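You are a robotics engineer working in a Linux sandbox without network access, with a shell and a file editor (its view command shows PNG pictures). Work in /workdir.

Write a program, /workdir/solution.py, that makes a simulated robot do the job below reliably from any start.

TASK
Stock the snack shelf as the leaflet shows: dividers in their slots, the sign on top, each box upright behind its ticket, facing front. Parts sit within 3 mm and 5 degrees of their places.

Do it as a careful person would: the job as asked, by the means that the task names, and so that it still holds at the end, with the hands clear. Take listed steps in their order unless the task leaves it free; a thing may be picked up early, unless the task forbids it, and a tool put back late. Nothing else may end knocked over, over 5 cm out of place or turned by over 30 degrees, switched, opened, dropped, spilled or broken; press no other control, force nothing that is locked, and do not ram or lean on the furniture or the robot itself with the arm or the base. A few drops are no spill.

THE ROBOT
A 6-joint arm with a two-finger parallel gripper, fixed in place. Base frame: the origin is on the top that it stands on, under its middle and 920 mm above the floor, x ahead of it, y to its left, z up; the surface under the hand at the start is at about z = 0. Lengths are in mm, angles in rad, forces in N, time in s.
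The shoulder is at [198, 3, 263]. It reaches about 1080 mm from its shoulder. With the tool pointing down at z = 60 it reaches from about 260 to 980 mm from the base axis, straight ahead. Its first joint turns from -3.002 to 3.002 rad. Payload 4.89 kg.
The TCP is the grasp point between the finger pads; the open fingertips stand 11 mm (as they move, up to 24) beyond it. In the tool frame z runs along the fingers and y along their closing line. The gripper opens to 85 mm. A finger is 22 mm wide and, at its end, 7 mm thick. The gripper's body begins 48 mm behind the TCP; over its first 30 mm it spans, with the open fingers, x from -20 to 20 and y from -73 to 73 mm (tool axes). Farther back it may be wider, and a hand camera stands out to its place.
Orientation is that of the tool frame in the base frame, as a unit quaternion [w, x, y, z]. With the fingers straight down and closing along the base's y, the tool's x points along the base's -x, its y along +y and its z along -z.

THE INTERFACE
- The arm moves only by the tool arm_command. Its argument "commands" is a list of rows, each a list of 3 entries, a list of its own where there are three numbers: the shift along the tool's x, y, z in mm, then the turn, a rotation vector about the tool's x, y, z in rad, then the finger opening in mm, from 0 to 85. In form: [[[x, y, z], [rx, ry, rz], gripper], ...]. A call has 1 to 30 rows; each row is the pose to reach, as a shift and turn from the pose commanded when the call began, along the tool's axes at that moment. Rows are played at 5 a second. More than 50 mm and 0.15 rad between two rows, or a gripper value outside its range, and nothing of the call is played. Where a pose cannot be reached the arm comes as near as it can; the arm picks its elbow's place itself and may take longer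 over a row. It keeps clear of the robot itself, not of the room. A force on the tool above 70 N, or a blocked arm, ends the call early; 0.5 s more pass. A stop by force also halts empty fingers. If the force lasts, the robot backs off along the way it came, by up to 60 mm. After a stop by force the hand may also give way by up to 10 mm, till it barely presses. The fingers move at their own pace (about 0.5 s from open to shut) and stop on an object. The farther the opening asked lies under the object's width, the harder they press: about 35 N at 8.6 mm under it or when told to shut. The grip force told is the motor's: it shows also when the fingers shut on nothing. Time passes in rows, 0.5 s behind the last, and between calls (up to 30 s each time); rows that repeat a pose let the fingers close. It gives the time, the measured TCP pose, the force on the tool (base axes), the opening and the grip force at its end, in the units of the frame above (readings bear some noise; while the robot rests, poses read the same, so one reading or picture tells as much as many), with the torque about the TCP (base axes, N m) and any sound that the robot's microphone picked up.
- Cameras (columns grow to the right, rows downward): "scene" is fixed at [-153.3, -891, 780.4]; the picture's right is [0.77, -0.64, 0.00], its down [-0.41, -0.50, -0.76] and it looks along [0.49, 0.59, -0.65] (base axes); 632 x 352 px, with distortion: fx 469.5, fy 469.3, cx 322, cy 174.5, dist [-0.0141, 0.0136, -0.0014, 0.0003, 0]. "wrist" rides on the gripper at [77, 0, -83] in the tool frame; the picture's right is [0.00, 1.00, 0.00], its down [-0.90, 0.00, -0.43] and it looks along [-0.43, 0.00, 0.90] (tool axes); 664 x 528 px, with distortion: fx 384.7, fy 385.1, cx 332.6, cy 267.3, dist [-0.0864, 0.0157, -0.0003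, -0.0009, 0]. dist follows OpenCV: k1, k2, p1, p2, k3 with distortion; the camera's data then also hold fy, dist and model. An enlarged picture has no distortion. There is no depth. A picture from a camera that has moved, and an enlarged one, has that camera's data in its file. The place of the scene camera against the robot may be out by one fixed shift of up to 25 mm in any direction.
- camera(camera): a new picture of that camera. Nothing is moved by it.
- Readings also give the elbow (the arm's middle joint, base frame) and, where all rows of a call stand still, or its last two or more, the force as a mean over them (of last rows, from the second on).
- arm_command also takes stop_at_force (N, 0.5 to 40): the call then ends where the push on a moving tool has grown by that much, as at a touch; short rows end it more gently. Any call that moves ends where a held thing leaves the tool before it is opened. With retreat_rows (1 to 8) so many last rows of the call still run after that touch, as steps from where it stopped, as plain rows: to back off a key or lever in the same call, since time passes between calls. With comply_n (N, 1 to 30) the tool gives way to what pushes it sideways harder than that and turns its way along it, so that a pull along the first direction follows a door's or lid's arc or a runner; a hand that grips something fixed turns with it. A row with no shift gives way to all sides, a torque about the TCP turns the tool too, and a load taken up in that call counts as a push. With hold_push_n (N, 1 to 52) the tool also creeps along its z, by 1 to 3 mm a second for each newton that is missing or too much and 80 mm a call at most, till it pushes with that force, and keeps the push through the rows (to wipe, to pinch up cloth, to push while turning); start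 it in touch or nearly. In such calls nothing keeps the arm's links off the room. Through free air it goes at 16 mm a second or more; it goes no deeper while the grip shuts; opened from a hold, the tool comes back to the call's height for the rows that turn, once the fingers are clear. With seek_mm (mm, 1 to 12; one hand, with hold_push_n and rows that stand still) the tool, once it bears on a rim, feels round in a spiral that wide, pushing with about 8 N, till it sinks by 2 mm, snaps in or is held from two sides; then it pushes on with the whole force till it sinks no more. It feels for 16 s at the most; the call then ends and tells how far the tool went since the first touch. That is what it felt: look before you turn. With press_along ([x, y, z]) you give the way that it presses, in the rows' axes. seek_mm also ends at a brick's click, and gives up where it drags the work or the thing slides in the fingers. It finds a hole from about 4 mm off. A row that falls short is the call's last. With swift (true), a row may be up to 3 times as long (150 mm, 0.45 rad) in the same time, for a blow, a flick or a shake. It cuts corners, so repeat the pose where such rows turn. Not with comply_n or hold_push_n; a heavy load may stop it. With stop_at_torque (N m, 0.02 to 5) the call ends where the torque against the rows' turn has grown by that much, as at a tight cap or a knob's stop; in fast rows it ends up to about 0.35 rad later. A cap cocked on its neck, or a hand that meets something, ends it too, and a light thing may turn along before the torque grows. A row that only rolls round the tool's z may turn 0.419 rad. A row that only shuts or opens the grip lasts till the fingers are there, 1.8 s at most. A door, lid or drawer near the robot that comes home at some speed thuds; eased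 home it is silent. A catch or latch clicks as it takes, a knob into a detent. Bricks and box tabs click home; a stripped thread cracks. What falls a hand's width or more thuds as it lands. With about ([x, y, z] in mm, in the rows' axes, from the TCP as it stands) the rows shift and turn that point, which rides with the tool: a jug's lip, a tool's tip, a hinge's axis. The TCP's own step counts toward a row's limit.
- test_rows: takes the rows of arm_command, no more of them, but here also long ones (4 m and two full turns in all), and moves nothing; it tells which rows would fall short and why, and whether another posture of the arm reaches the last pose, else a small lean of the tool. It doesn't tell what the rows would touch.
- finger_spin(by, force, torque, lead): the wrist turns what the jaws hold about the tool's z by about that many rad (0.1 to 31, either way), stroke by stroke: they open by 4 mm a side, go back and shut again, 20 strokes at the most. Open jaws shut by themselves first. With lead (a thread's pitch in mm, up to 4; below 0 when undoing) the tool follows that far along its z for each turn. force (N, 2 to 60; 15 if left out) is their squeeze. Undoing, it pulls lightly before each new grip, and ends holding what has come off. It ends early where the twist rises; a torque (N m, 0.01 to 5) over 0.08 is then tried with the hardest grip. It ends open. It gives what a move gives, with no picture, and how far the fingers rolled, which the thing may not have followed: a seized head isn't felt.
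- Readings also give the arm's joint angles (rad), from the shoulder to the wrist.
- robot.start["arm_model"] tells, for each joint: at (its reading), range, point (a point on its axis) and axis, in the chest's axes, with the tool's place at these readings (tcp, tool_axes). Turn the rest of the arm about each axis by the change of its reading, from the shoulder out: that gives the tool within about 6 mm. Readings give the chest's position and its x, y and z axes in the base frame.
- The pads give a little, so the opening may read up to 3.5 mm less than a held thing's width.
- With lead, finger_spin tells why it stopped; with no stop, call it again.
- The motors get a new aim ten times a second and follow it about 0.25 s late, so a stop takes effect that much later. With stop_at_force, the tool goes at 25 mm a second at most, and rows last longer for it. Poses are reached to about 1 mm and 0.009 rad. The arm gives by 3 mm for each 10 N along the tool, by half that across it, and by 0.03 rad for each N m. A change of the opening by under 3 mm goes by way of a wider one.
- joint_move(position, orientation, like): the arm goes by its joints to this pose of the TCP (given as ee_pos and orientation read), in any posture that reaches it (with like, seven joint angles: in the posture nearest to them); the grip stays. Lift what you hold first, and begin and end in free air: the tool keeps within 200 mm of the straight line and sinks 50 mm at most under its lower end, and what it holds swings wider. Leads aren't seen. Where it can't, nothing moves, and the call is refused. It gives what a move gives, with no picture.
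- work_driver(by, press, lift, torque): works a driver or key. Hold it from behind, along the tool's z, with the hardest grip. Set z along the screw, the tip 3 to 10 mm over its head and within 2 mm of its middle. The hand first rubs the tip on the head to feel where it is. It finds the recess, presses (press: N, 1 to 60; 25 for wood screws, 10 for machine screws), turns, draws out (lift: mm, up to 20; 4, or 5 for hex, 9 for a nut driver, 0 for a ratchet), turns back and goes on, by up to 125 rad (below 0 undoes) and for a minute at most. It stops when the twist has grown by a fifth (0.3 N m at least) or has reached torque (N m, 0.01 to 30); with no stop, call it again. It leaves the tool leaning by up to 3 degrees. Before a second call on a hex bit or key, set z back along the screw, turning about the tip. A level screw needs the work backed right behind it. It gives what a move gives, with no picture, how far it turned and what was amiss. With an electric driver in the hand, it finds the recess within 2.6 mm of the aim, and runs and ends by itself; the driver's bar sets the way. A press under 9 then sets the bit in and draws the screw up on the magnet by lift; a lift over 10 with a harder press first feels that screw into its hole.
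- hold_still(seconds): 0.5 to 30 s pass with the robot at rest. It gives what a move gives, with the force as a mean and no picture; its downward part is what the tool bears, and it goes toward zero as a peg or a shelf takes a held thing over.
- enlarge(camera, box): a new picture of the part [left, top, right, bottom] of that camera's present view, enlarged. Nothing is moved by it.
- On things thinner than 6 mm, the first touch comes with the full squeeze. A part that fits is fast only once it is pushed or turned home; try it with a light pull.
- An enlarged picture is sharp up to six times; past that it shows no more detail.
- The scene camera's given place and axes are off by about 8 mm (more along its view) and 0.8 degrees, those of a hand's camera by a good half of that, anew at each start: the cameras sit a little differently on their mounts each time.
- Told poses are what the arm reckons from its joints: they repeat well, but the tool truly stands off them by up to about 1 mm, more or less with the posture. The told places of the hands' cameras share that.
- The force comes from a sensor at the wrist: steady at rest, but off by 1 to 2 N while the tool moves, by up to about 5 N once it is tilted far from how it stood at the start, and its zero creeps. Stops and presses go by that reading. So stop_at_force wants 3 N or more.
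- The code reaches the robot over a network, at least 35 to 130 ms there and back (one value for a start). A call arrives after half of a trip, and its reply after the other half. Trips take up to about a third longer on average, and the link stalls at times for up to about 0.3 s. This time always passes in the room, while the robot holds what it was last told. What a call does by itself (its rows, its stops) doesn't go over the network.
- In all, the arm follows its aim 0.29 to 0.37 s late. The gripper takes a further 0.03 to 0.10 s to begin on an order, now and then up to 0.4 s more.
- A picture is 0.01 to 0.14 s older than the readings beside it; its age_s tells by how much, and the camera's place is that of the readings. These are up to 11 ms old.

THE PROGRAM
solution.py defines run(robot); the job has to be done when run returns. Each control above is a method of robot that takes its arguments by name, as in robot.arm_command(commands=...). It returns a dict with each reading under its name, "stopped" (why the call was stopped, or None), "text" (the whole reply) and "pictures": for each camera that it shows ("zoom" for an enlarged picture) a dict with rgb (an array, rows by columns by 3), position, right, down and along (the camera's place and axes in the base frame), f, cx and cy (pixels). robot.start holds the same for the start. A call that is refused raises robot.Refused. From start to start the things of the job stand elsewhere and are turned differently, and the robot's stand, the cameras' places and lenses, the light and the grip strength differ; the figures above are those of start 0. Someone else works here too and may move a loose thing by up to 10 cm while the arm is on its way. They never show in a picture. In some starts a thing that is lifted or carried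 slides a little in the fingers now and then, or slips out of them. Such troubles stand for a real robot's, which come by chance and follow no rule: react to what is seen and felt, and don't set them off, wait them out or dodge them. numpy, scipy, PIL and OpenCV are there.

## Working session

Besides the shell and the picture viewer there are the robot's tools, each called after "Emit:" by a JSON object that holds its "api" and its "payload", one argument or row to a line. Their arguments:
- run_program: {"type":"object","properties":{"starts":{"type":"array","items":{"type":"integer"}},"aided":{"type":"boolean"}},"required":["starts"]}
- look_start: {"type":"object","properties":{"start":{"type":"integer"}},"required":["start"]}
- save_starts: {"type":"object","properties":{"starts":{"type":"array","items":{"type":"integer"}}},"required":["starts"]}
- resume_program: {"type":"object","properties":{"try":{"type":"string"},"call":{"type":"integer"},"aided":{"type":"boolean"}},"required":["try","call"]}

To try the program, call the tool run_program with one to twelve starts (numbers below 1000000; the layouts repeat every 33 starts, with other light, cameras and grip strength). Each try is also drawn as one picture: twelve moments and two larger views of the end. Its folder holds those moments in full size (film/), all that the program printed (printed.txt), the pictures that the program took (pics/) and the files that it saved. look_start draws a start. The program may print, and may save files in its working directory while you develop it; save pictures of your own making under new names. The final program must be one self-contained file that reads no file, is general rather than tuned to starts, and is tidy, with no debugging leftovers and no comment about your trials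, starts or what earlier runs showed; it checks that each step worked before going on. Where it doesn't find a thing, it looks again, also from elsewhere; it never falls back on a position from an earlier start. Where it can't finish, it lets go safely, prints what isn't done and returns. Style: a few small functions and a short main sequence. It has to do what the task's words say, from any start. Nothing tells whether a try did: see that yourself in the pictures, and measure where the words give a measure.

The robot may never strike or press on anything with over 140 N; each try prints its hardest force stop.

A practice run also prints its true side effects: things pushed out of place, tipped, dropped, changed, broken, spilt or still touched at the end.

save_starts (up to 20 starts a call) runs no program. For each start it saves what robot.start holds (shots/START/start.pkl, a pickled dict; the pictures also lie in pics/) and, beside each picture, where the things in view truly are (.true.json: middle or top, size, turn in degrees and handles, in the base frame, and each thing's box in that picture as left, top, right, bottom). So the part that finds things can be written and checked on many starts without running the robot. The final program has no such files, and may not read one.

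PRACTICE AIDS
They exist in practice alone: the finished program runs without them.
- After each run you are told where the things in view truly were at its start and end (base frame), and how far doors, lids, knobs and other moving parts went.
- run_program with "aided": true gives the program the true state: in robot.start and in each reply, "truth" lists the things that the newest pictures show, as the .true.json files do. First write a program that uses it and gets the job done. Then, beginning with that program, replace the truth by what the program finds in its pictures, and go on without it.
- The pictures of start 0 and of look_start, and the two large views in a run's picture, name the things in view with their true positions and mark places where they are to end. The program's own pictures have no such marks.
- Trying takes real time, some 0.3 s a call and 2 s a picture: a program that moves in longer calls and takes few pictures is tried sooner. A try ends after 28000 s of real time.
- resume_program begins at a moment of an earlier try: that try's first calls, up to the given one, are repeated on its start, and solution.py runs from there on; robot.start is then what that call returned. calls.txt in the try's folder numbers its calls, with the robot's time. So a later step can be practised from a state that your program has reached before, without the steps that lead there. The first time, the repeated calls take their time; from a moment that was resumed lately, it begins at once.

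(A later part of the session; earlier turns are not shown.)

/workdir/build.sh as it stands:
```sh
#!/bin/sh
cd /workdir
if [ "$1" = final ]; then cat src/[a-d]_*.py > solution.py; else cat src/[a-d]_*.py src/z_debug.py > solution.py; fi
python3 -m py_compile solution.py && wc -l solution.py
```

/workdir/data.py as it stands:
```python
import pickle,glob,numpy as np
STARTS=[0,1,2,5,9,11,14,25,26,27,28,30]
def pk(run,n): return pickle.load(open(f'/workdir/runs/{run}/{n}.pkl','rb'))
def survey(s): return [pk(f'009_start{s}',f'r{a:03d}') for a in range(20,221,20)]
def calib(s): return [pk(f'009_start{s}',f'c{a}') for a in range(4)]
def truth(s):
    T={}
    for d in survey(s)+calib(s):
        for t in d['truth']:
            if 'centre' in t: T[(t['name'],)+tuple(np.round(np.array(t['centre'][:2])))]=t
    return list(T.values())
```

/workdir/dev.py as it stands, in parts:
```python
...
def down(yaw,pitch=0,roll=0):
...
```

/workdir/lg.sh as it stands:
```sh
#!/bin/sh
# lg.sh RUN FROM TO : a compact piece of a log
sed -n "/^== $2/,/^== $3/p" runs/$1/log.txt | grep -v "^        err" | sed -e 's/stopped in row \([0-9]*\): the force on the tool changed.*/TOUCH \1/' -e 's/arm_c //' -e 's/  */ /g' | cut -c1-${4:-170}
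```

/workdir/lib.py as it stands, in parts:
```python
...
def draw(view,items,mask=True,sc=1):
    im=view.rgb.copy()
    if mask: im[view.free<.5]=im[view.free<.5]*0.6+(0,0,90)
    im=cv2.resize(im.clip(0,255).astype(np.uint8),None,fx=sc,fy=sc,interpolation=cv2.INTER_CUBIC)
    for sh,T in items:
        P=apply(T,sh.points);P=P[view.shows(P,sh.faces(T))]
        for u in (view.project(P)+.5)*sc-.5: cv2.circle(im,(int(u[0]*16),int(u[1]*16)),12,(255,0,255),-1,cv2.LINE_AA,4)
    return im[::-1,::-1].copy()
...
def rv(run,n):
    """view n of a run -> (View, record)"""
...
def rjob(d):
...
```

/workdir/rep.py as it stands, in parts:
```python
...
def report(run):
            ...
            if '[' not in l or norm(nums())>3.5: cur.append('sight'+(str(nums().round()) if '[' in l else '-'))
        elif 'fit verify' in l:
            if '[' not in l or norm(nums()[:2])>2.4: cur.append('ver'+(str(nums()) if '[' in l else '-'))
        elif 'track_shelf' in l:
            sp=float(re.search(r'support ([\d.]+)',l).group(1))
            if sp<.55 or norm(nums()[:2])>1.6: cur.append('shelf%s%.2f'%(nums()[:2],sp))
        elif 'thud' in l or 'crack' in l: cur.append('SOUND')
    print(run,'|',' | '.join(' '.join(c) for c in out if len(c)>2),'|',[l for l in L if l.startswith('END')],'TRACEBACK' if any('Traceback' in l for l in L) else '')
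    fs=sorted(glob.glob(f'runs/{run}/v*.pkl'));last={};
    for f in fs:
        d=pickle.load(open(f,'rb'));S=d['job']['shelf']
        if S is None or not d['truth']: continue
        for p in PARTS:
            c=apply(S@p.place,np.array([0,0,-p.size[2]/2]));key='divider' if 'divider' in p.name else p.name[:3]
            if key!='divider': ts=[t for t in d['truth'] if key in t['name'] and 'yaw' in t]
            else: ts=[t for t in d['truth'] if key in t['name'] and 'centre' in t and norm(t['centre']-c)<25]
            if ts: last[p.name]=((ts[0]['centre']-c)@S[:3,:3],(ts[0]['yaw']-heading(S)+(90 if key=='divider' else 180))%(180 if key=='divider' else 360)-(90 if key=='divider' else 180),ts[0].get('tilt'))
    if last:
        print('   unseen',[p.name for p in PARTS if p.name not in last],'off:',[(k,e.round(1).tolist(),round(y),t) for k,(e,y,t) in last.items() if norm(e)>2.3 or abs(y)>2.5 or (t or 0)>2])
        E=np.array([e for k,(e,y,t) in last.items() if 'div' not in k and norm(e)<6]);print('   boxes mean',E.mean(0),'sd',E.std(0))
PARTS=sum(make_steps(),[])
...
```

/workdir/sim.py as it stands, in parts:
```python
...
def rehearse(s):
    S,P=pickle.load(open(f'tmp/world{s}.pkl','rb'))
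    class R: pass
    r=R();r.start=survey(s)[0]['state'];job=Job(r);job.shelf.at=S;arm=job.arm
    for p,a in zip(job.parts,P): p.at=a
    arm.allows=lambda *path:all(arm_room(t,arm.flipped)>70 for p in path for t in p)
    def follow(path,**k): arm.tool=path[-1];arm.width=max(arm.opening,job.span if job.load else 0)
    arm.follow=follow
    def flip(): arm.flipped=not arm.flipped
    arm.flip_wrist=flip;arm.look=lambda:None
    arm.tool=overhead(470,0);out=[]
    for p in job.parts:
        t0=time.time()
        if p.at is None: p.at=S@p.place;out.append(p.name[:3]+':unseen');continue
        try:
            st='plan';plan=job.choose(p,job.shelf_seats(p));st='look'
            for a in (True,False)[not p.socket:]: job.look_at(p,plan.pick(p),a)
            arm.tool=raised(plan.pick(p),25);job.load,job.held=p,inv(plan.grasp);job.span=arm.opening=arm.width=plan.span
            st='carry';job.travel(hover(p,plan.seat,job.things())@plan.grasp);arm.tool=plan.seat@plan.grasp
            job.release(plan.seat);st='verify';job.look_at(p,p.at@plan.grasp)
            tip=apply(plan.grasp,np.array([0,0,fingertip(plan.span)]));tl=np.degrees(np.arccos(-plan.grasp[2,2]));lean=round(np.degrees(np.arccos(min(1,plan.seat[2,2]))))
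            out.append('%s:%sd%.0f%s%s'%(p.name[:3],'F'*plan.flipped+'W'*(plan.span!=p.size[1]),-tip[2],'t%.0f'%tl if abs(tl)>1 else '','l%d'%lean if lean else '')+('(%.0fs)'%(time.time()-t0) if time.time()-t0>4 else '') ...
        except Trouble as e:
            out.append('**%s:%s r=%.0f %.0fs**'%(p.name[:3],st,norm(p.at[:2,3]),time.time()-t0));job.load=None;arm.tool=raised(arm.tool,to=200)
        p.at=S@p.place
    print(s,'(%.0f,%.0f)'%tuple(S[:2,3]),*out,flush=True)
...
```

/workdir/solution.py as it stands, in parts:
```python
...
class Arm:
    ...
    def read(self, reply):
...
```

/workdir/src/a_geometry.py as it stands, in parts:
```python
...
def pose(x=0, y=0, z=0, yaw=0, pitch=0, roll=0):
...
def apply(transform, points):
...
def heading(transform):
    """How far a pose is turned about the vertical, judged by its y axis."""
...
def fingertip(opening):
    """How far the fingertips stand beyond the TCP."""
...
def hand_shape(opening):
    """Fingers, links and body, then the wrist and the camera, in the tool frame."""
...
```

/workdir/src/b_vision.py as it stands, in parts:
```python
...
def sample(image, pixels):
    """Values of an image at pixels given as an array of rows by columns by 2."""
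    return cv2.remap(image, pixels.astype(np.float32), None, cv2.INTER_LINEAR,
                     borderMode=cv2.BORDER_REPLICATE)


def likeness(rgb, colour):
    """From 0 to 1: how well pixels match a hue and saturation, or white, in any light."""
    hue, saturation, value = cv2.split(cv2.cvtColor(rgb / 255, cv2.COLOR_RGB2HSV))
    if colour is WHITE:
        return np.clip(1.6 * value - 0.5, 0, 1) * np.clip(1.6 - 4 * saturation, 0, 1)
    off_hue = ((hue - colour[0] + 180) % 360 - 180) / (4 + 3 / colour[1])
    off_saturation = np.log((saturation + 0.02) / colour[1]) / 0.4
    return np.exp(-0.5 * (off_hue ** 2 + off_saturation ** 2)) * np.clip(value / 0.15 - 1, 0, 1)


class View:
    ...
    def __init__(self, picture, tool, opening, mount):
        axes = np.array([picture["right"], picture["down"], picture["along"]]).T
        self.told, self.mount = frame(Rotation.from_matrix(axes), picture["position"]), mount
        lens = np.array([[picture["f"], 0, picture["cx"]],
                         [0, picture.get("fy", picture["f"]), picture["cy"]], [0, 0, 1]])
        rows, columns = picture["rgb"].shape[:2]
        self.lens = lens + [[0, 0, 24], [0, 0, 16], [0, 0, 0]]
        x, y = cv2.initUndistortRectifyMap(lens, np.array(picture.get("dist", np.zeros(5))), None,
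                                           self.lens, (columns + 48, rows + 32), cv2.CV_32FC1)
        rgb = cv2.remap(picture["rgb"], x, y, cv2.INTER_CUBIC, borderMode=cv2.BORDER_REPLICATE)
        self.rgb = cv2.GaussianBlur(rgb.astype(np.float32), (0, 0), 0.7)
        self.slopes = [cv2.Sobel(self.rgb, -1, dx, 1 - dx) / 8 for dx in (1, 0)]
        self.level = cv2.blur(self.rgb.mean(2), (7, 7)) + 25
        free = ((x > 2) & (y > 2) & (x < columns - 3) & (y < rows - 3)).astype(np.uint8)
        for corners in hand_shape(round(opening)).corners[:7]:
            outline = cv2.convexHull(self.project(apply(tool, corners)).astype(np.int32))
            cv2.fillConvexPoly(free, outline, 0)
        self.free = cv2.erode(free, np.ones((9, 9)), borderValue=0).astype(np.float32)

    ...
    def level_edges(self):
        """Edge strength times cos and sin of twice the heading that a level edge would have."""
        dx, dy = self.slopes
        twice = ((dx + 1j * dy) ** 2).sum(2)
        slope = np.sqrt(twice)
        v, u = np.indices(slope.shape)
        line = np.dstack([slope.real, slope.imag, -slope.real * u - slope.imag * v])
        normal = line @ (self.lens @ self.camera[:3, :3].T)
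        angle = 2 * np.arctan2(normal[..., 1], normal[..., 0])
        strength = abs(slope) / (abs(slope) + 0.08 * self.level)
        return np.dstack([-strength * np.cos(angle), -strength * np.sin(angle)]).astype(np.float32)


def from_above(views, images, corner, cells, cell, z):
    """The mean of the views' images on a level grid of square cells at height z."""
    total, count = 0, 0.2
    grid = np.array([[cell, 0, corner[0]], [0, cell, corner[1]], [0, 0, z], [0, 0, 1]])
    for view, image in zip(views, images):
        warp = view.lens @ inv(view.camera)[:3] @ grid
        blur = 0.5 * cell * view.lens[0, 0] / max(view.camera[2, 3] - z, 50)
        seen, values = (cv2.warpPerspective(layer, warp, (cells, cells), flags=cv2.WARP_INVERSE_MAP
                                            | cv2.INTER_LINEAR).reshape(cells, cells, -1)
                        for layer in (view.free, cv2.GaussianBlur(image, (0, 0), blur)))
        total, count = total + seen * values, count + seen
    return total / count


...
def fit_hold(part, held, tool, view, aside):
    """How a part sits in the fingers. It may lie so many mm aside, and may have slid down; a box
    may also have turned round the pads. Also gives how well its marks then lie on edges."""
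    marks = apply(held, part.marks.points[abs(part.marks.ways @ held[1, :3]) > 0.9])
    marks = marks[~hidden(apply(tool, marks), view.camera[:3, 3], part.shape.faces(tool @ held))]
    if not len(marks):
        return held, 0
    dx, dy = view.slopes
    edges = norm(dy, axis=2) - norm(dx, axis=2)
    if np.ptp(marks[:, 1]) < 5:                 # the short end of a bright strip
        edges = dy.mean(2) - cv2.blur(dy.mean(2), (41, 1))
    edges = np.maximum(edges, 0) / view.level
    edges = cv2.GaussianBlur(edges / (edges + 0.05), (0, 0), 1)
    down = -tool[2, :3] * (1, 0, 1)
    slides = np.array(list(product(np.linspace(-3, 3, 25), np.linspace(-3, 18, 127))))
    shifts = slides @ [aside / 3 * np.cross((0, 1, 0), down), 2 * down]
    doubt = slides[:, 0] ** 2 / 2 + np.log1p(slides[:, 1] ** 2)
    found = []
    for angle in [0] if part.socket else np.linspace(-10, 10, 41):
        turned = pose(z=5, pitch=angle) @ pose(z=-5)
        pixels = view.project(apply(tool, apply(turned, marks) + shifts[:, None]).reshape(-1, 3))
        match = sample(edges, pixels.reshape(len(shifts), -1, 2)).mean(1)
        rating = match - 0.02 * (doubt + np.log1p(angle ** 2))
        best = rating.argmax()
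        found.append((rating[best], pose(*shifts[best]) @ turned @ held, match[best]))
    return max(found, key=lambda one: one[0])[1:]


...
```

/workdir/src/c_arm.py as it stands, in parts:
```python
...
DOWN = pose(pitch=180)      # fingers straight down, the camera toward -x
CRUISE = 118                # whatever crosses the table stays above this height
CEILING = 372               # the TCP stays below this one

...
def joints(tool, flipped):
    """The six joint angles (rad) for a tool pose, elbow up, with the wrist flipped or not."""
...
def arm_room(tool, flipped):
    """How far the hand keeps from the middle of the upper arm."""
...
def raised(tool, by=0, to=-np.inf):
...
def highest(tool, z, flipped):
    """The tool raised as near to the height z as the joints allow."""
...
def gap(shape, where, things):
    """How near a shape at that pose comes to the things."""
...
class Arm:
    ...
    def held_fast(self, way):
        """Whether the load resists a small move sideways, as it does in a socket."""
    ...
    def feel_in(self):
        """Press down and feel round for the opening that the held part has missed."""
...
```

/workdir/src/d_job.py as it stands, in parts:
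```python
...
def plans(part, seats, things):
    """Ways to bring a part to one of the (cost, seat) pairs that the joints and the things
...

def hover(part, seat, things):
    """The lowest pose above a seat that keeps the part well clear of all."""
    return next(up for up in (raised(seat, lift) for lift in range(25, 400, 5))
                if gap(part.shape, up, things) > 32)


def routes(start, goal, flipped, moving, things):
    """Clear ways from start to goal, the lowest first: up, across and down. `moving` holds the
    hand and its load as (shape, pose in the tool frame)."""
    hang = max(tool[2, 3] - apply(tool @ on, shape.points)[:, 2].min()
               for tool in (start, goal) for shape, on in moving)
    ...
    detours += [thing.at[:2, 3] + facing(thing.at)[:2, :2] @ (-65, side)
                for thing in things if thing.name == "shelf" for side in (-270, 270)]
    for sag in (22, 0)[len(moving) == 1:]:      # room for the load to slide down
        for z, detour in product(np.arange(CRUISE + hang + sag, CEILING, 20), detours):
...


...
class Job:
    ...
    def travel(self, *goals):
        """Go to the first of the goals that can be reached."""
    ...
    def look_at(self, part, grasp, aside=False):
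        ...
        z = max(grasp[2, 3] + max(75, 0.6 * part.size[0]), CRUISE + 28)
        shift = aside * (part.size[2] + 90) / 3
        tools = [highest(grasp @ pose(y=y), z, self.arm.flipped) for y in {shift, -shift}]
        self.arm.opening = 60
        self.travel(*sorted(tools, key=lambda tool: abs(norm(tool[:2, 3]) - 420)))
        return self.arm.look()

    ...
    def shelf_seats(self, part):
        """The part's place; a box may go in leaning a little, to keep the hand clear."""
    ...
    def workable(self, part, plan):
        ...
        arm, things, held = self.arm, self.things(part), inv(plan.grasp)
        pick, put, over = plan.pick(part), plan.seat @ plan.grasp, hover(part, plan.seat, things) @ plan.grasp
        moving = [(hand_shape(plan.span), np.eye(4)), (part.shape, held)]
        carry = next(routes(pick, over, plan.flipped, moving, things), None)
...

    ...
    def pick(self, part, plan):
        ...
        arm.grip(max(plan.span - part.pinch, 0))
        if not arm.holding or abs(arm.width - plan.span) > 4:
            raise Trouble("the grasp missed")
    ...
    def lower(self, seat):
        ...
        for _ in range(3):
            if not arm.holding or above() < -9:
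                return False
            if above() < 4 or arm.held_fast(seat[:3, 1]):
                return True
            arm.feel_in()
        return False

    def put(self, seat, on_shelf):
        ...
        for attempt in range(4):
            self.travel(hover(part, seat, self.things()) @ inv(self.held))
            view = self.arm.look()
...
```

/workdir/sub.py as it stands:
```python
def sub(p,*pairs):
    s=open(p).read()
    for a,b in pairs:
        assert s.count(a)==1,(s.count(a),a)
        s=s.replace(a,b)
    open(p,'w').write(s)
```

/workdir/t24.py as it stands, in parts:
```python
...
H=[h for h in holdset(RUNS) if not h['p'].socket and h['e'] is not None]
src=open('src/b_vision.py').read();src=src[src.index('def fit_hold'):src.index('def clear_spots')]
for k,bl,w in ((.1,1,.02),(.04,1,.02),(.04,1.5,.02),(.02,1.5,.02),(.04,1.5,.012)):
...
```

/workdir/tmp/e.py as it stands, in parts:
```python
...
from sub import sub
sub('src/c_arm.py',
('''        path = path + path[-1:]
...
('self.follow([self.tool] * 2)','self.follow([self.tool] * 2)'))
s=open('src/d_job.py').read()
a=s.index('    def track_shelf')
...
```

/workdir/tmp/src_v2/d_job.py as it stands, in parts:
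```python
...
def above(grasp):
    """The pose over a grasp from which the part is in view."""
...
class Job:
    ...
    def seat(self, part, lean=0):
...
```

View /workdir/tmp/a.png

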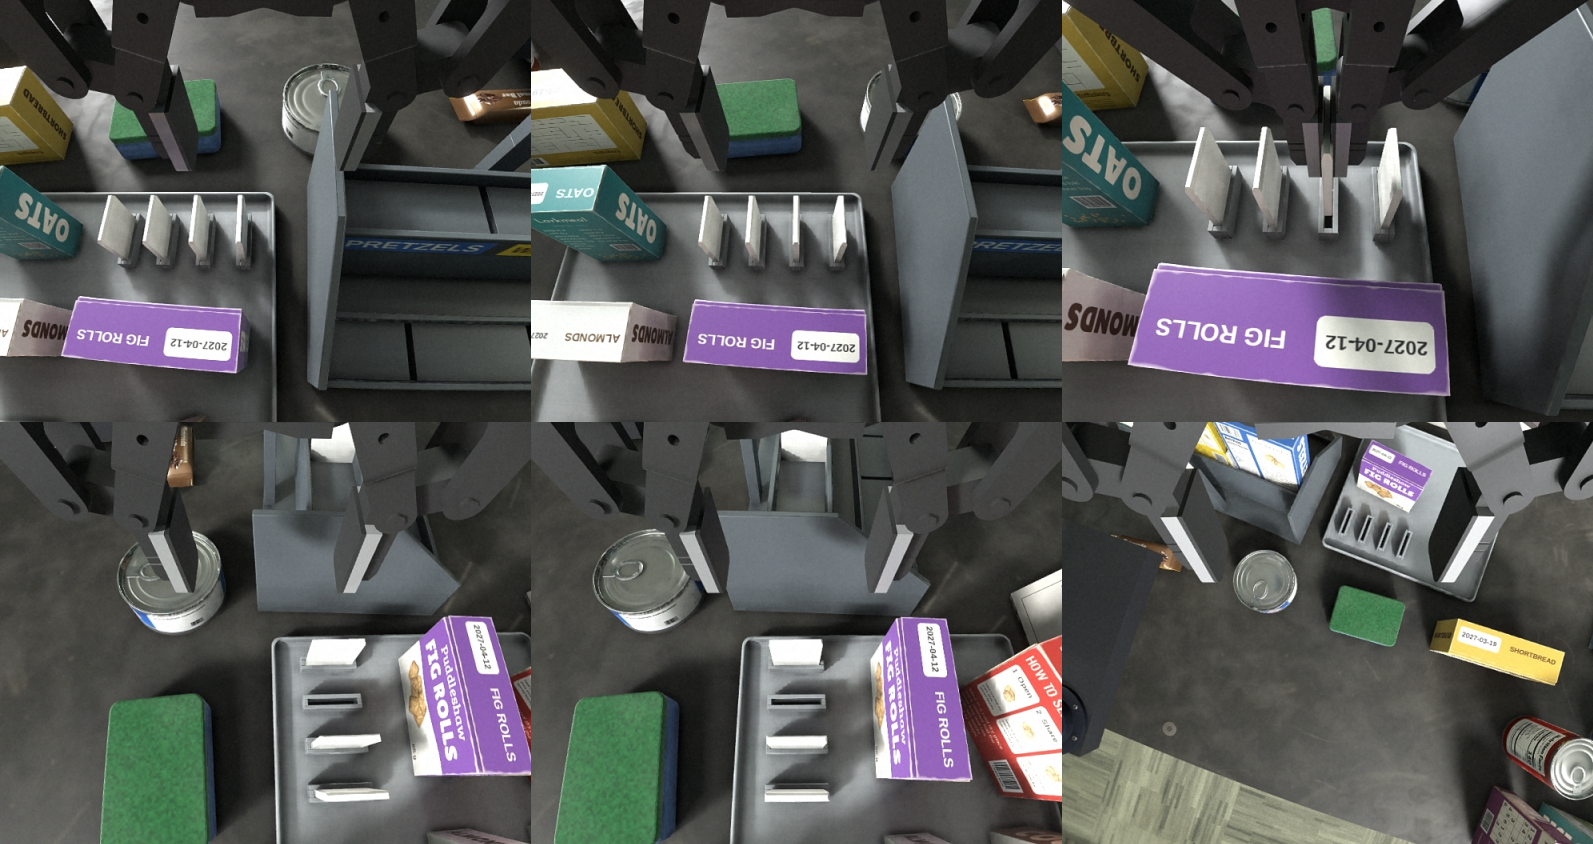

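```bash
cd /workdir && ./lg.sh 018_start1 "wafers" "cocoa" 150 | grep -v "^ #[0-9]* n=" | head -8; ./lg.sh 020_start1 "wafers" "cocoa" 150 | grep test | head -95 | sed 's/.*short: //; s/(row.*short by//' | cut -c1-44 | paste - - - - | head -12; cat > t26.py <<'E'
from lib import *
v,d=rv('020_start1',63);job=rjob(d);p=[p for p in job.parts if p.name=='wafers'][0];print(d['tool'][:3,3],job.load)
job.load=None
n=0
for plan in plans(p,job.shelf_seats(p),job.things(p)):
    things=job.things(p)
    pick, put, over = plan.pick(p), plan.seat @ plan.grasp, hover(p, plan.seat, things) @ plan.grasp
    moving = [(hand_shape(plan.span), np.eye(4)), (p.shape, inv(plan.grasp))]
    carry = next(routes(pick, over, plan.flipped, moving, things), None)
    n+=1
    if n<14 or n%12==0: print(n,round(plan.cost,1),plan.flipped,'yaw',round(heading(put)),'tilt',round(np.degrees(np.arcsin(plan.grasp[0,2]))),'lean',round(np.degrees(np.arccos(min(1,plan.seat[2,2])))),apply(plan.grasp,np.array([0,0,fingertip(30)])),carry and (len(carry),round(min(arm_room(t,plan.flipped) for t in carry)),max(t[2,3] for t in carry).round(),max(joints(t,plan.flipped)[2] for t in carry).round(2)),round(arm_room(put,plan.flipped)),joints(put,plan.flipped)[2].round(2))
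    if n>130: break
E
python3 t26.py
```

```text
== wafers (-1.4 491.6 100.0 | -71.6) real 763 cpu 54
 #278 test: would fall short: row 8, 9, 10, 11, 12 (row 8: the arm would meet the robot's body; short by 26.0 mm and 0.07 rad; another posture of the 
 #279 test: would fall short: row 10, 11, 12, 13, 14 (row 10: the arm would meet the robot's body; short by 26.0 mm and 0.07 rad; another posture of t
 #280 test: would fall short: row 8, 9, 10, 11, 12 (row 8: the arm would meet the robot's body; short by 28.0 mm and 0.07 rad; another posture of the 
 #281 test: would fall short: row 10, 11, 12, 13, 14 (row 10: the arm would meet the robot's body; short by 29.0 mm and 0.07 rad; another posture of t
 #282 test: would fall short: row 8, 9, 10, 11, 12 (row 8: the arm would meet the robot's body; short by 29.0 mm and 0.07 rad; another posture of the 
 #283 test: would fall short: row 10, 11, 12, 13, 14 (row 10: the arm would meet the robot's body; short by 29.0 mm and 0.07 rad; another posture of t
 #284 test: would fall short: row 8, 9, 10, 11, 12 (row 8: the arm would meet the robot's body; short by 26.0 mm and 0.052 rad; another posture of the
row 9, 10, 11, 12, 13  46.0 m	row 8, 9, 10, 11, 12  46.0 mm	row 8, 9, 10, 11, 12  43.0 mm	row 9, 10, 11, 12, 13  43.0 m
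row 9, 10, 11, 12  110.0 mm a	row 8, 9, 10, 11, 12  80.0 mm	row 9, 10, 11, 12, 13  80.0 m	row 11, 12, 13, 14  110.0 mm
row 9, 10, 11, 12, 13  47.0 m	row 8, 9, 10, 11, 12  47.0 mm	row 8, 9, 10, 11, 12  46.0 mm	row 10, 11, 12, 13, 14  46.0
row 8, 9, 10, 11, 12  47.0 mm	row 9, 10, 11, 12, 13  47.0 m	row 9, 10, 11, 12  70.0 mm an	row 11, 12, 13, 14  70.0 mm 
row 8, 9, 10, 11, 12  43.0 mm	row 10, 11, 12, 13, 14  43.0	row 9, 10, 11, 12  62.0 mm an	row 10, 11, 12, 13  62.0 mm 
row 9, 10, 11, 12, 13  79.0 m	row 8, 9, 10, 11, 12  44.0 mm	row 9, 10, 11, 12, 13  81.0 m	row 8, 9, 10, 11, 12  81.0 mm
row 11, 12, 13, 14  116.0 mm	row 8, 9, 10, 11, 12  80.0 mm	row 9, 10, 11, 12  25.0 mm an	row 9, 10, 11, 12, 13  47.0 m
row 9, 10, 11, 12, 13  47.0 m	row 8, 9, 10, 11, 12  46.0 mm	row 8, 9, 10, 11, 12  47.0 mm	row 9, 10, 11, 12  116.0 mm a
row 10, 11, 12, 13, 14  106.	row 11, 12, 13, 14  68.0 mm 	row 9, 10, 11, 12  71.0 mm an	row 8, 9, 10, 11, 12  4.0 mm 
row 8, 9, 10, 11, 12  82.0 mm	row 9, 10, 11, 12, 13  82.0 m	row 10, 11, 12, 13, 14  4.0 	row 10, 11, 12  108.0 mm and
row 8, 9, 10, 11, 12  83.0 mm	row 9, 10, 11, 12, 13  85.0 m	row 11, 12, 13, 14  110.0 mm	row 8, 9, 10, 11, 12  4.0 mm 
row 10, 11, 12, 13  23.0 mm 	row 9, 10, 11, 12  69.0 mm an	row 10, 11, 12, 13  69.0 mm 	row 10, 11, 12, 13, 14  105.
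[194.  313.5 238. ] None
1 9.9 False yaw 131 tilt 0 lean 9 [ -0.   0. -28.] (15, 214, np.float64(350.0), np.float64(2.3)) 174 2.7
2 9.9 False yaw -49 tilt 0 lean 9 [  0.   0. -28.] (15, 214, np.float64(350.0), np.float64(2.3)) 174 2.7
3 10.9 False yaw -49 tilt 0 lean 9 [  0.   0. -32.] (15, 213, np.float64(346.0), np.float64(2.31)) 175 2.71
4 10.9 False yaw 131 tilt 0 lean 9 [ -0.   0. -32.] (15, 213, np.float64(346.0), np.float64(2.31)) 175 2.71
5 11.4 False yaw -49 tilt 0 lean 9 [  0.   0. -40.] (15, 210, np.float64(339.0), np.float64(2.33)) 177 2.72
6 11.4 False yaw 131 tilt 0 lean 9 [ -0.   0. -40.] (15, 210, np.float64(339.0), np.float64(2.33)) 177 2.72
7 11.6 False yaw -49 tilt 0 lean 9 [  0.   0. -36.] (15, 211, np.float64(342.0), np.float64(2.32)) 176 2.71
8 11.6 False yaw 131 tilt 0 lean 9 [ -0.   0. -36.] (15, 211, np.float64(342.0), np.float64(2.32)) 176 2.71
9 11.9 True yaw 131 tilt 0 lean 9 [ -0.   0. -28.] None 174 2.23
10 11.9 True yaw -49 tilt 0 lean 9 [  0.   0. -28.] None 174 2.23
11 12.0 False yaw -49 tilt 0 lean 9 [  0.   0. -24.] (15, 216, np.float64(354.0), np.float64(2.29)) 173 2.69
12 12.0 False yaw 131 tilt 0 lean 9 [ -0.   0. -24.] (15, 216, np.float64(354.0), np.float64(2.29)) 173 2.69
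13 12.4 False yaw -49 tilt 10 lean 9 [  2.65   0.   -30.09] (15, 232, np.float64(348.0), np.float64(2.3)) 197 2.68
24 12.9 True yaw 131 tilt 0 lean 9 [ -0.   0. -32.] None 175 2.23
36 13.4 True yaw 131 tilt 0 lean 9 [ -0.   0. -40.] None 176 2.24
48 14.4 True yaw 131 tilt -10 lean 9 [ -2.65   0.   -30.09] None 154 2.26
60 14.6 True yaw 131 tilt -10 lean 9 [ -2.3    0.   -26.09] None 153 2.26
72 15.1 True yaw 131 tilt -10 lean 9 [ -3.3    0.   -38.09] None 157 2.27
84 15.6 True yaw 131 tilt 0 lean 9 [ 12.  -0. -28.] None 170 2.24
96 15.8 False yaw 131 tilt 0 lean 7 [-12.   0. -24.] (15, 225, np.float64(354.0), np.float64(2.26)) 184 2.66
108 16.1 False yaw 131 tilt -10 lean 9 [-15.3    0.   -38.09] (15, 195, np.float64(340.0), np.float64(2.32)) 160 2.72
120 16.4 False yaw 131 tilt -10 lean 9 [  8.7   -0.   -38.09] (15, 190, np.float64(340.0), np.float64(2.32)) 155 2.72
```

```bash
cd /workdir && grep -A200 "^== wafers" runs/018_start1/log.txt | grep -m1 " plan"; cat > t27.py <<'E'
from t21 import *
for fl in (False,True):
  for f,t,b,_ in S:
    if f==fl and b and arm_room(t,f)>110: print(f,t[:3,3].round(),t[:3,2].round(1),np.degrees(joints(t,f)).round(),round(arm_room(t,f)))
E
python3 t27.py | awk 'NR<22 || NR%3==0'; cat >> t26.py <<'E'
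plan=next(plans(p,job.shelf_seats(p),job.things(p)))
pick, over = plan.pick(p), hover(p, plan.seat, things) @ plan.grasp
for t in next(routes(pick, over, plan.flipped, [(hand_shape(30), np.eye(4)), (p.shape, inv(plan.grasp))], things)): print('P',t[:3,3].round(),np.degrees(joints(t,False)).round())
E
python3 t26.py | grep ^P
```

```text
  plan flip True lean 9 pick [0.  0.  8.7 0.  0.  0. ] at (-1.4 491.6 100.0 | -71.6)
False [173. 209. 173.] [-0.1 -0.1 -1. ] [ 33. -25. 150. 116.  95. -99.] 144
False [255. 327. 253.] [ 0.4  0.3 -0.8] [ 38. -22. 152. 162.  90. 164.] 245
False [ 229. -255.  168.] [ 0.5  0.4 -0.8] [-107.   -6.  141.  102.   65.   42.] 165
False [174. 157. 207.] [ 0.1 -0.6 -0.8] [ 47. -19. 143. 101. 117. -56.] 155
False [161. 207. 144.] [-0.  -0.1 -1. ] [  33.  -25.  156.  126.   94. -161.] 160
False [ 197. -128.   90.] [-0.3  0.4 -0.9] [-74.  -1. 151. 122.  99. -21.] 117
False [200. 169. 237.] [ 0.2 -0.6 -0.8] [ 51. -18. 140. 100. 124. 118.] 185
False [202. 180. 208.] [ 0.4 -0.5 -0.8] [ 56. -18. 149. 121. 129. 109.] 187
False [ 215. -244.   76.] [ 0.2  0.2 -1. ] [-96.   3. 154. 144.  79.  27.] 155
False [177. 168. 104.] [ 0.4 -0.5 -0.8] [ 58.   3. 158. 150. 126. 104.] 187
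False [ 200. -221.   92.] [-0.1  0.2 -1. ] [ -82.    0.  149.  135.   96. -168.] 230
False [244.  97. 213.] [ 0.3 -0.5 -0.8] [ 31. -29. 154. 123. 128.  87.] 159
False [ 168. -190.  245.] [ 0.3  0.4 -0.9] [-113.  -30.  139.   81.   81.    0.] 113
False [ 175. -170.   89.] [-0.4  0.2 -0.9] [-71.   3. 150. 130. 110. 129.] 184
False [ 222. -170.   47.] [ 0.   0.5 -0.9] [-85.  12. 150. 133.  87.   6.] 163
False [354.  72.  45.] [ 0.4 -0.5 -0.7] [ 16.  50. 158. 229. 127.  53.] 190
False [160. 196. 166.] [ 0.1 -0.3 -0.9] [ 47. -20. 150. 119. 108. 138.] 163
False [149. 193. 133.] [-0.  -0.1 -1. ] [ 33. -27. 158. 126.  95. 121.] 121
True [ 172. -198.   53.] [-0.3 -0.1 -1. ] [ -78.   24.  134.  -22. -106.   86.] 170
True [161. 195.  42.] [ 0.5 -0.  -0.9] [  54.   21.  144.    1. -114. -127.] 132
True [ 189. -206.   48.] [ 0.2  0.  -1. ] [-103.   23.  139.  -22.  -81.  -48.] 126
True [ 192. -164.   78.] [-0.2 -0.1 -1. ] [ -71.   17.  138.  -23. -105.   60.] 131
True [ 203. -100.   78.] [-0.1  0.2 -1. ] [-75.  22. 139. -34. -95.   4.] 127
True [ 209. -237.   58.] [ 0.1  0.4 -0.9] [-92.  37. 120. -45. -84.  22.] 207
True [192. 150.  61.] [-0.1 -0.  -1. ] [  7.  21. 140. -26. -90.  51.] 111
True [202. 181.  71.] [ 0.6 -0.3 -0.7] [  59.   30.  134.  -15. -132.   93.] 177
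True [322. -43. 113.] [ 0.4 -0.4 -0.8] [ -28.   -2.  147.   -3. -101.   12.] 110
True [278. 231.  67.] [ 0.5  0.3 -0.8] [ 17.   9. 149.  15. -85. -17.] 135
P [ -1. 491. 130.] [ 81.  17. 123. 140.  90. -27.]
P [ -1. 491. 164.] [ 81.  13. 121. 134.  90. -27.]
P [ -1. 491. 198.] [ 81.   9. 119. 128.  90. -27.]
P [ -1. 491. 233.] [ 81.   6. 116. 123.  90. -27.]
P [ 13. 463. 256.] [ 80.   0. 119. 120.  92. -33.]
P [ 25. 434. 280.] [ 78.  -6. 122. 118.  93. -39.]
P [ 36. 405. 303.] [ 76. -13. 124. 115.  94. -45.]
P [ 45. 376. 327.] [ 74. -20. 125. 111.  94. -52.]
P [ 53. 347. 350.] [ 72. -27. 126. 108.  95. -59.]
P [ 88. 337. 350.] [ 65. -29. 128. 107.  94. -66.]
P [123. 324. 350.] [ 57. -31. 129. 107.  93. -74.]
P [155. 307. 350.] [ 49. -33. 130. 106.  91. -81.]
P [186. 287. 350.] [ 41. -35. 130. 105.  90. -90.]
P [214. 264. 350.] [ 33. -37. 131. 103.  89. -98.]
P [239. 239. 350.] [  24.  -39.  132.  102.   87. -106.]
```

```bash
cd /workdir && python3 - <<'E'
from sub import sub
sub('src/d_job.py',
('''def hover(part, seat, things):
    """The lowest pose above a seat that keeps the part well clear of all."""
    return next(up for up in (raised(seat, lift) for lift in range(25, 400, 5))
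                if gap(part.shape, up, things) > 32)
''','''def hover(part, seat, held, flipped, things):
    """The tool pose above a seat that keeps the part clear of all, even if it has slid down."""
    lift = next(lift for lift in range(10, 400, 5) if gap(part.shape, raised(seat, lift), things) > 10)
    tool = seat @ inv(held)
    return highest(tool, tool[2, 3] + lift + SAG, flipped)
'''),
('for sag in (22, 0)[len(moving) == 1:]:      # room for the load to slide down','for sag in (SAG, 0)[len(moving) == 1:]:'),
('''        pick, put, over = plan.pick(part), plan.seat @ plan.grasp, hover(part, plan.seat, things) @ plan.grasp
''','''        pick, put = plan.pick(part), plan.seat @ plan.grasp
        over = hover(part, plan.seat, held, plan.flipped, things)
'''),
('self.travel(hover(part, seat, self.things()) @ inv(self.held))','self.travel(hover(part, seat, self.held, self.arm.flipped, self.things()))'),
('abs(arm.width - plan.span) > 4','arm.width > plan.span + 4'),
('''            if not arm.holding or above() < -9:
                return False
            if above() < 4 or arm.held_fast(seat[:3, 1]):
                return True
            arm.feel_in()
''','''            if arm.holding and above() > 4:
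                arm.feel_in()
            if not arm.holding or above() < -9:
                return False
            if above() < 4 or arm.held_fast(seat[:3, 1]):
                return True
'''),
('''        shift = aside * (part.size[2] + 90) / 3
        tools = [highest(grasp @ pose(y=y), z, self.arm.flipped) for y in {shift, -shift}]
''','''        shift = aside * (part.size[2] + 90) / 3
        edge_on = [grasp] if abs(grasp[:3, 1] @ part.at[:3, 1]) > 0.7 else [
            pose(*grasp[:3, 3], heading(grasp) + turn) @ DOWN for turn in (90, -90)]
        tools = [highest(tool @ pose(y=y), z, self.arm.flipped) for tool in edge_on for y in {shift, -shift}]
'''))
sub('src/c_arm.py',('CEILING = 372 ','SAG = 22                    # room for a load to slide down in the fingers\nCEILING = 372 '))
sub('sim.py',('job.travel(hover(p,plan.seat,job.things())@plan.grasp)','job.travel(hover(p,plan.seat,job.held,arm.flipped,job.things()))'))
sub('rep.py',("""        for p in PARTS:
            c=apply""","""        if TS is not None: S=pose(*TS,0,heading(S))
        for p in PARTS:
            c=apply"""),("""        if S is None or not d['truth']: continue
""","""        if S is None or not d['truth']: continue
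        TS=next((t['centre'][:2] for t in d['truth'] if 'stepped' in t['name']),TS)
"""),("last={};","last={};TS=None"))
E
./build.sh; (OMP_NUM_THREADS=1 timeout 500 python3 sim.py "[0,1]" & OMP_NUM_THREADS=1 timeout 500 python3 sim.py "[25,28]"; wait)
```

```text
1138 solution.py
0 (328,-171) bac:Wd20 bac:d28 bac:d28 bac:d20 fro:Fd28 fro:Fd24 fro:Fd28 fro:d24 sig:d46 pre:d40 waf:d28l9 coc:d36l9 oat:d28l9 che:d40 gum:d40l7 min:d40l7 tof:d40l7 fig:d40l7 alm:d40l7
25 (321,-168) bac:d28 bac:d24 bac:Fd28 bac:Fd28 fro:Fd28 fro:Fd32 fro:Fd32 fro:d20t20 sig:d46 pre:d40 waf:d28l9 coc:d36l9 oat:d28l9 che:d40 gum:Fd18t10l5(5s) min:Fd40l7 tof:Fd40l7 fig:d40l7 alm:d40l7
1 (278,184) bac:d28 bac:d20 bac:d28 bac:d32 fro:Fd28 fro:Fd32 fro:Fd28 fro:Fd32 sig:d46 pre:d40 waf:d28l9 coc:d36l9 oat:d28l9 che:d40 gum:Fd40l7 min:Fd30t10l7 tof:Fd40l7 fig:Fd40l7 alm:Fd40l7
28 (340,26) bac:d20 bac:d28 bac:d28 bac:d32 fro:Fd32 fro:Fd28 fro:Fd28 fro:Fd32 sig:Fd44t10 pre:Fd38t10l3 waf:d28l9 coc:d36l9 oat:d28l9 che:d40 gum:Fd40l7 min:Fd36l7 tof:Fd40l7 fig:Fd40l7 alm:Fd40l7
```

Emit:
{"api": "run_program", "payload": {
  "starts": [1,15,16,17,18,19,20,21,22,23,24,29],
  "aided": true
}}

```text
start 1: the simulator could not run this start; take another

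start 15: the simulator could not run this start; take another

start 16: the simulator could not run this start; take another

start 17: the simulator could not run this start; take another

start 18: the simulator could not run this start; take another

start 19: the simulator could not run this start; take another

start 20: the simulator could not run this start; take another

start 21: the simulator could not run this start; take another

start 22: the simulator could not run this start; take another

start 23: the simulator could not run this start; take another

start 24: the simulator could not run this start; take another

start 29: the simulator could not run this start; take another
```

```bash
cd /workdir && ls runs | tail -8 && python3 -c "import ast;ast.parse(open('solution.py').read());print('parses')" && python3 -c "import solution" 2>&1 | tail -3; rm -f log.txt; df -h . | tail -1; du -sh runs; ls /tmp/bash_jobs.$UID | wc -l; ps aux --sort=-%cpu | head -4 | cut -c1-150
```

```text
021_start18
021_start19
021_start20
021_start21
021_start22
021_start23
021_start24
021_start29
parses
/dev/vda        252G  3.9G   78G   5% /
2.4G	runs
1
USER       PID %CPU %MEM    VSZ   RSS TTY      STAT START   TIME COMMAND
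root        51  1.1  0.0      0     0 ?        S    15:26   4:14 [kswapd0]
root         1  0.4  0.3  65556 13528 ?        S<Ll 15:26   1:33 /process_api --firecracker-init --addr 0.0.0.0:2024 --max-ws-buffer-size 32768 --bloc
```

```bash
cd /workdir && free -m; for r in runs/021_*; do echo $r $(ls $r | wc -l) $(wc -l < $r/log.txt 2>/dev/null) "$(grep '^==' $r/log.txt 2>/dev/null | tail -1 | cut -c1-90)"; done; ls runs/021_start1 | head; dmesg 2>/dev/null | tail -5 | cut -c1-200; grep -h "^END" runs/018*/log.txt runs/020*/log.txt
```

```text
               total        used        free      shared  buff/cache   available
Mem:            3984         385        3511          13         311        3598
Swap:              0           0           0
runs/021_start1 17 44 == back divider 1 (502.5 -97.4 55.9 | -133.8) real 2075 cpu 231
runs/021_start15 17 43 == back divider 1 (270.4 -405.2 55.9 | 177.7) real 2068 cpu 232
runs/021_start16 13 27 
runs/021_start17 13 27 
runs/021_start18 17 43 == back divider 1 (300.0 353.0 55.8 | -169.5) real 2054 cpu 228
runs/021_start19 17 43 == back divider 1 (291.6 -230.5 55.8 | 180.0) real 2064 cpu 227
runs/021_start20 17 43 == back divider 1 (287.8 -376.4 56.0 | 174.9) real 2070 cpu 228
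runs/021_start21 17 43 == back divider 1 (272.5 -473.4 56.0 | -174.2) real 2052 cpu 231
runs/021_start22 13 27 
runs/021_start23 13 28 
runs/021_start24 16 37 
runs/021_start29 16 37 
log.txt
pics
printed.txt
solution.py
v001.pkl
v002.pkl
v003.pkl
v004.pkl
v005.pkl
v006.pkl
END real 1351 cpu 78
END real 1415 cpu 93
END real 919 cpu 50
END real 1219 cpu 91
END real 1265 cpu 76
END real 1393 cpu 99
END real 1269 cpu 76
END real 311 cpu 43
END real 1603 cpu 80
END real 2146 cpu 271
END real 1471 cpu 76
END real 1690 cpu 89
```

```bash
cd /workdir && rm -rf runs/021_* && python3 - <<'E'
from sub import sub
sub('src/b_vision.py',
('''                     borderMode=cv2.BORDER_REPLICATE)


def likeness''','''                     borderMode=cv2.BORDER_REPLICATE).astype(np.float32)


def likeness'''),
('cv2.cvtColor(rgb / 255,','cv2.cvtColor(np.float32(rgb) / 255,'),
('''        self.rgb = cv2.GaussianBlur(rgb.astype(np.float32), (0, 0), 0.7)
        self.slopes = [cv2.Sobel(self.rgb, -1, dx, 1 - dx) / 8 for dx in (1, 0)]
        self.level = cv2.blur(self.rgb.mean(2), (7, 7)) + 25
''','''        rgb = cv2.GaussianBlur(np.float32(rgb), (0, 0), 0.7)
        self.rgb = np.uint8(rgb.round())
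        self.slopes = [np.int16(cv2.Sobel(rgb, -1, dx, 1 - dx).round()) for dx in (1, 0)]
        self.level = np.int16(8 * (cv2.blur(rgb.mean(2), (7, 7)) + 25))     # scaled like the slopes
'''),
('borderValue=0).astype(np.float32)','borderValue=0)'),
('''        dx, dy = self.slopes
        twice''','''        dx, dy = np.float32(self.slopes)
        twice'''),
('''    total, count = 0, 0.2
''','''    total, count = 0, np.float32(0.2)
'''),
('''    dx, dy = view.slopes
    edges = norm''','''    dx, dy = np.float32(view.slopes)
    edges = norm'''))
sub('lib.py',('im=view.rgb.copy()','im=np.float32(view.rgb)'))
E
python3 t28.py; ./build.sh
```

```text
import 95 peak 95 cpu 1
views 184 peak 184 cpu 1
search 259 peak 259 cpu 5
calibrate 303 peak 303 cpu 7
spot 304 peak 304 cpu 38
bare 304 peak 304 cpu 39
[[289.4, -218.3], [240.2, 347.4], [289.7, -248.2], [250.3, 406.6], [244.8, 377.1], [235.2, 317.8], [289.6, -278.2], [290.1, -308.1], [452.7, 379.5], [402.4, 445.2], [331.3, 457.0], [434.9, -369.1], [303.4, -399.9], [434.2, -255.1], [275.1, 465.0], [313.7, 343.8], [384.3, 332.5], [362.3, -255.6], [363.3, -370.1]] [339.57  28.88   0.12]
1139 solution.py
```

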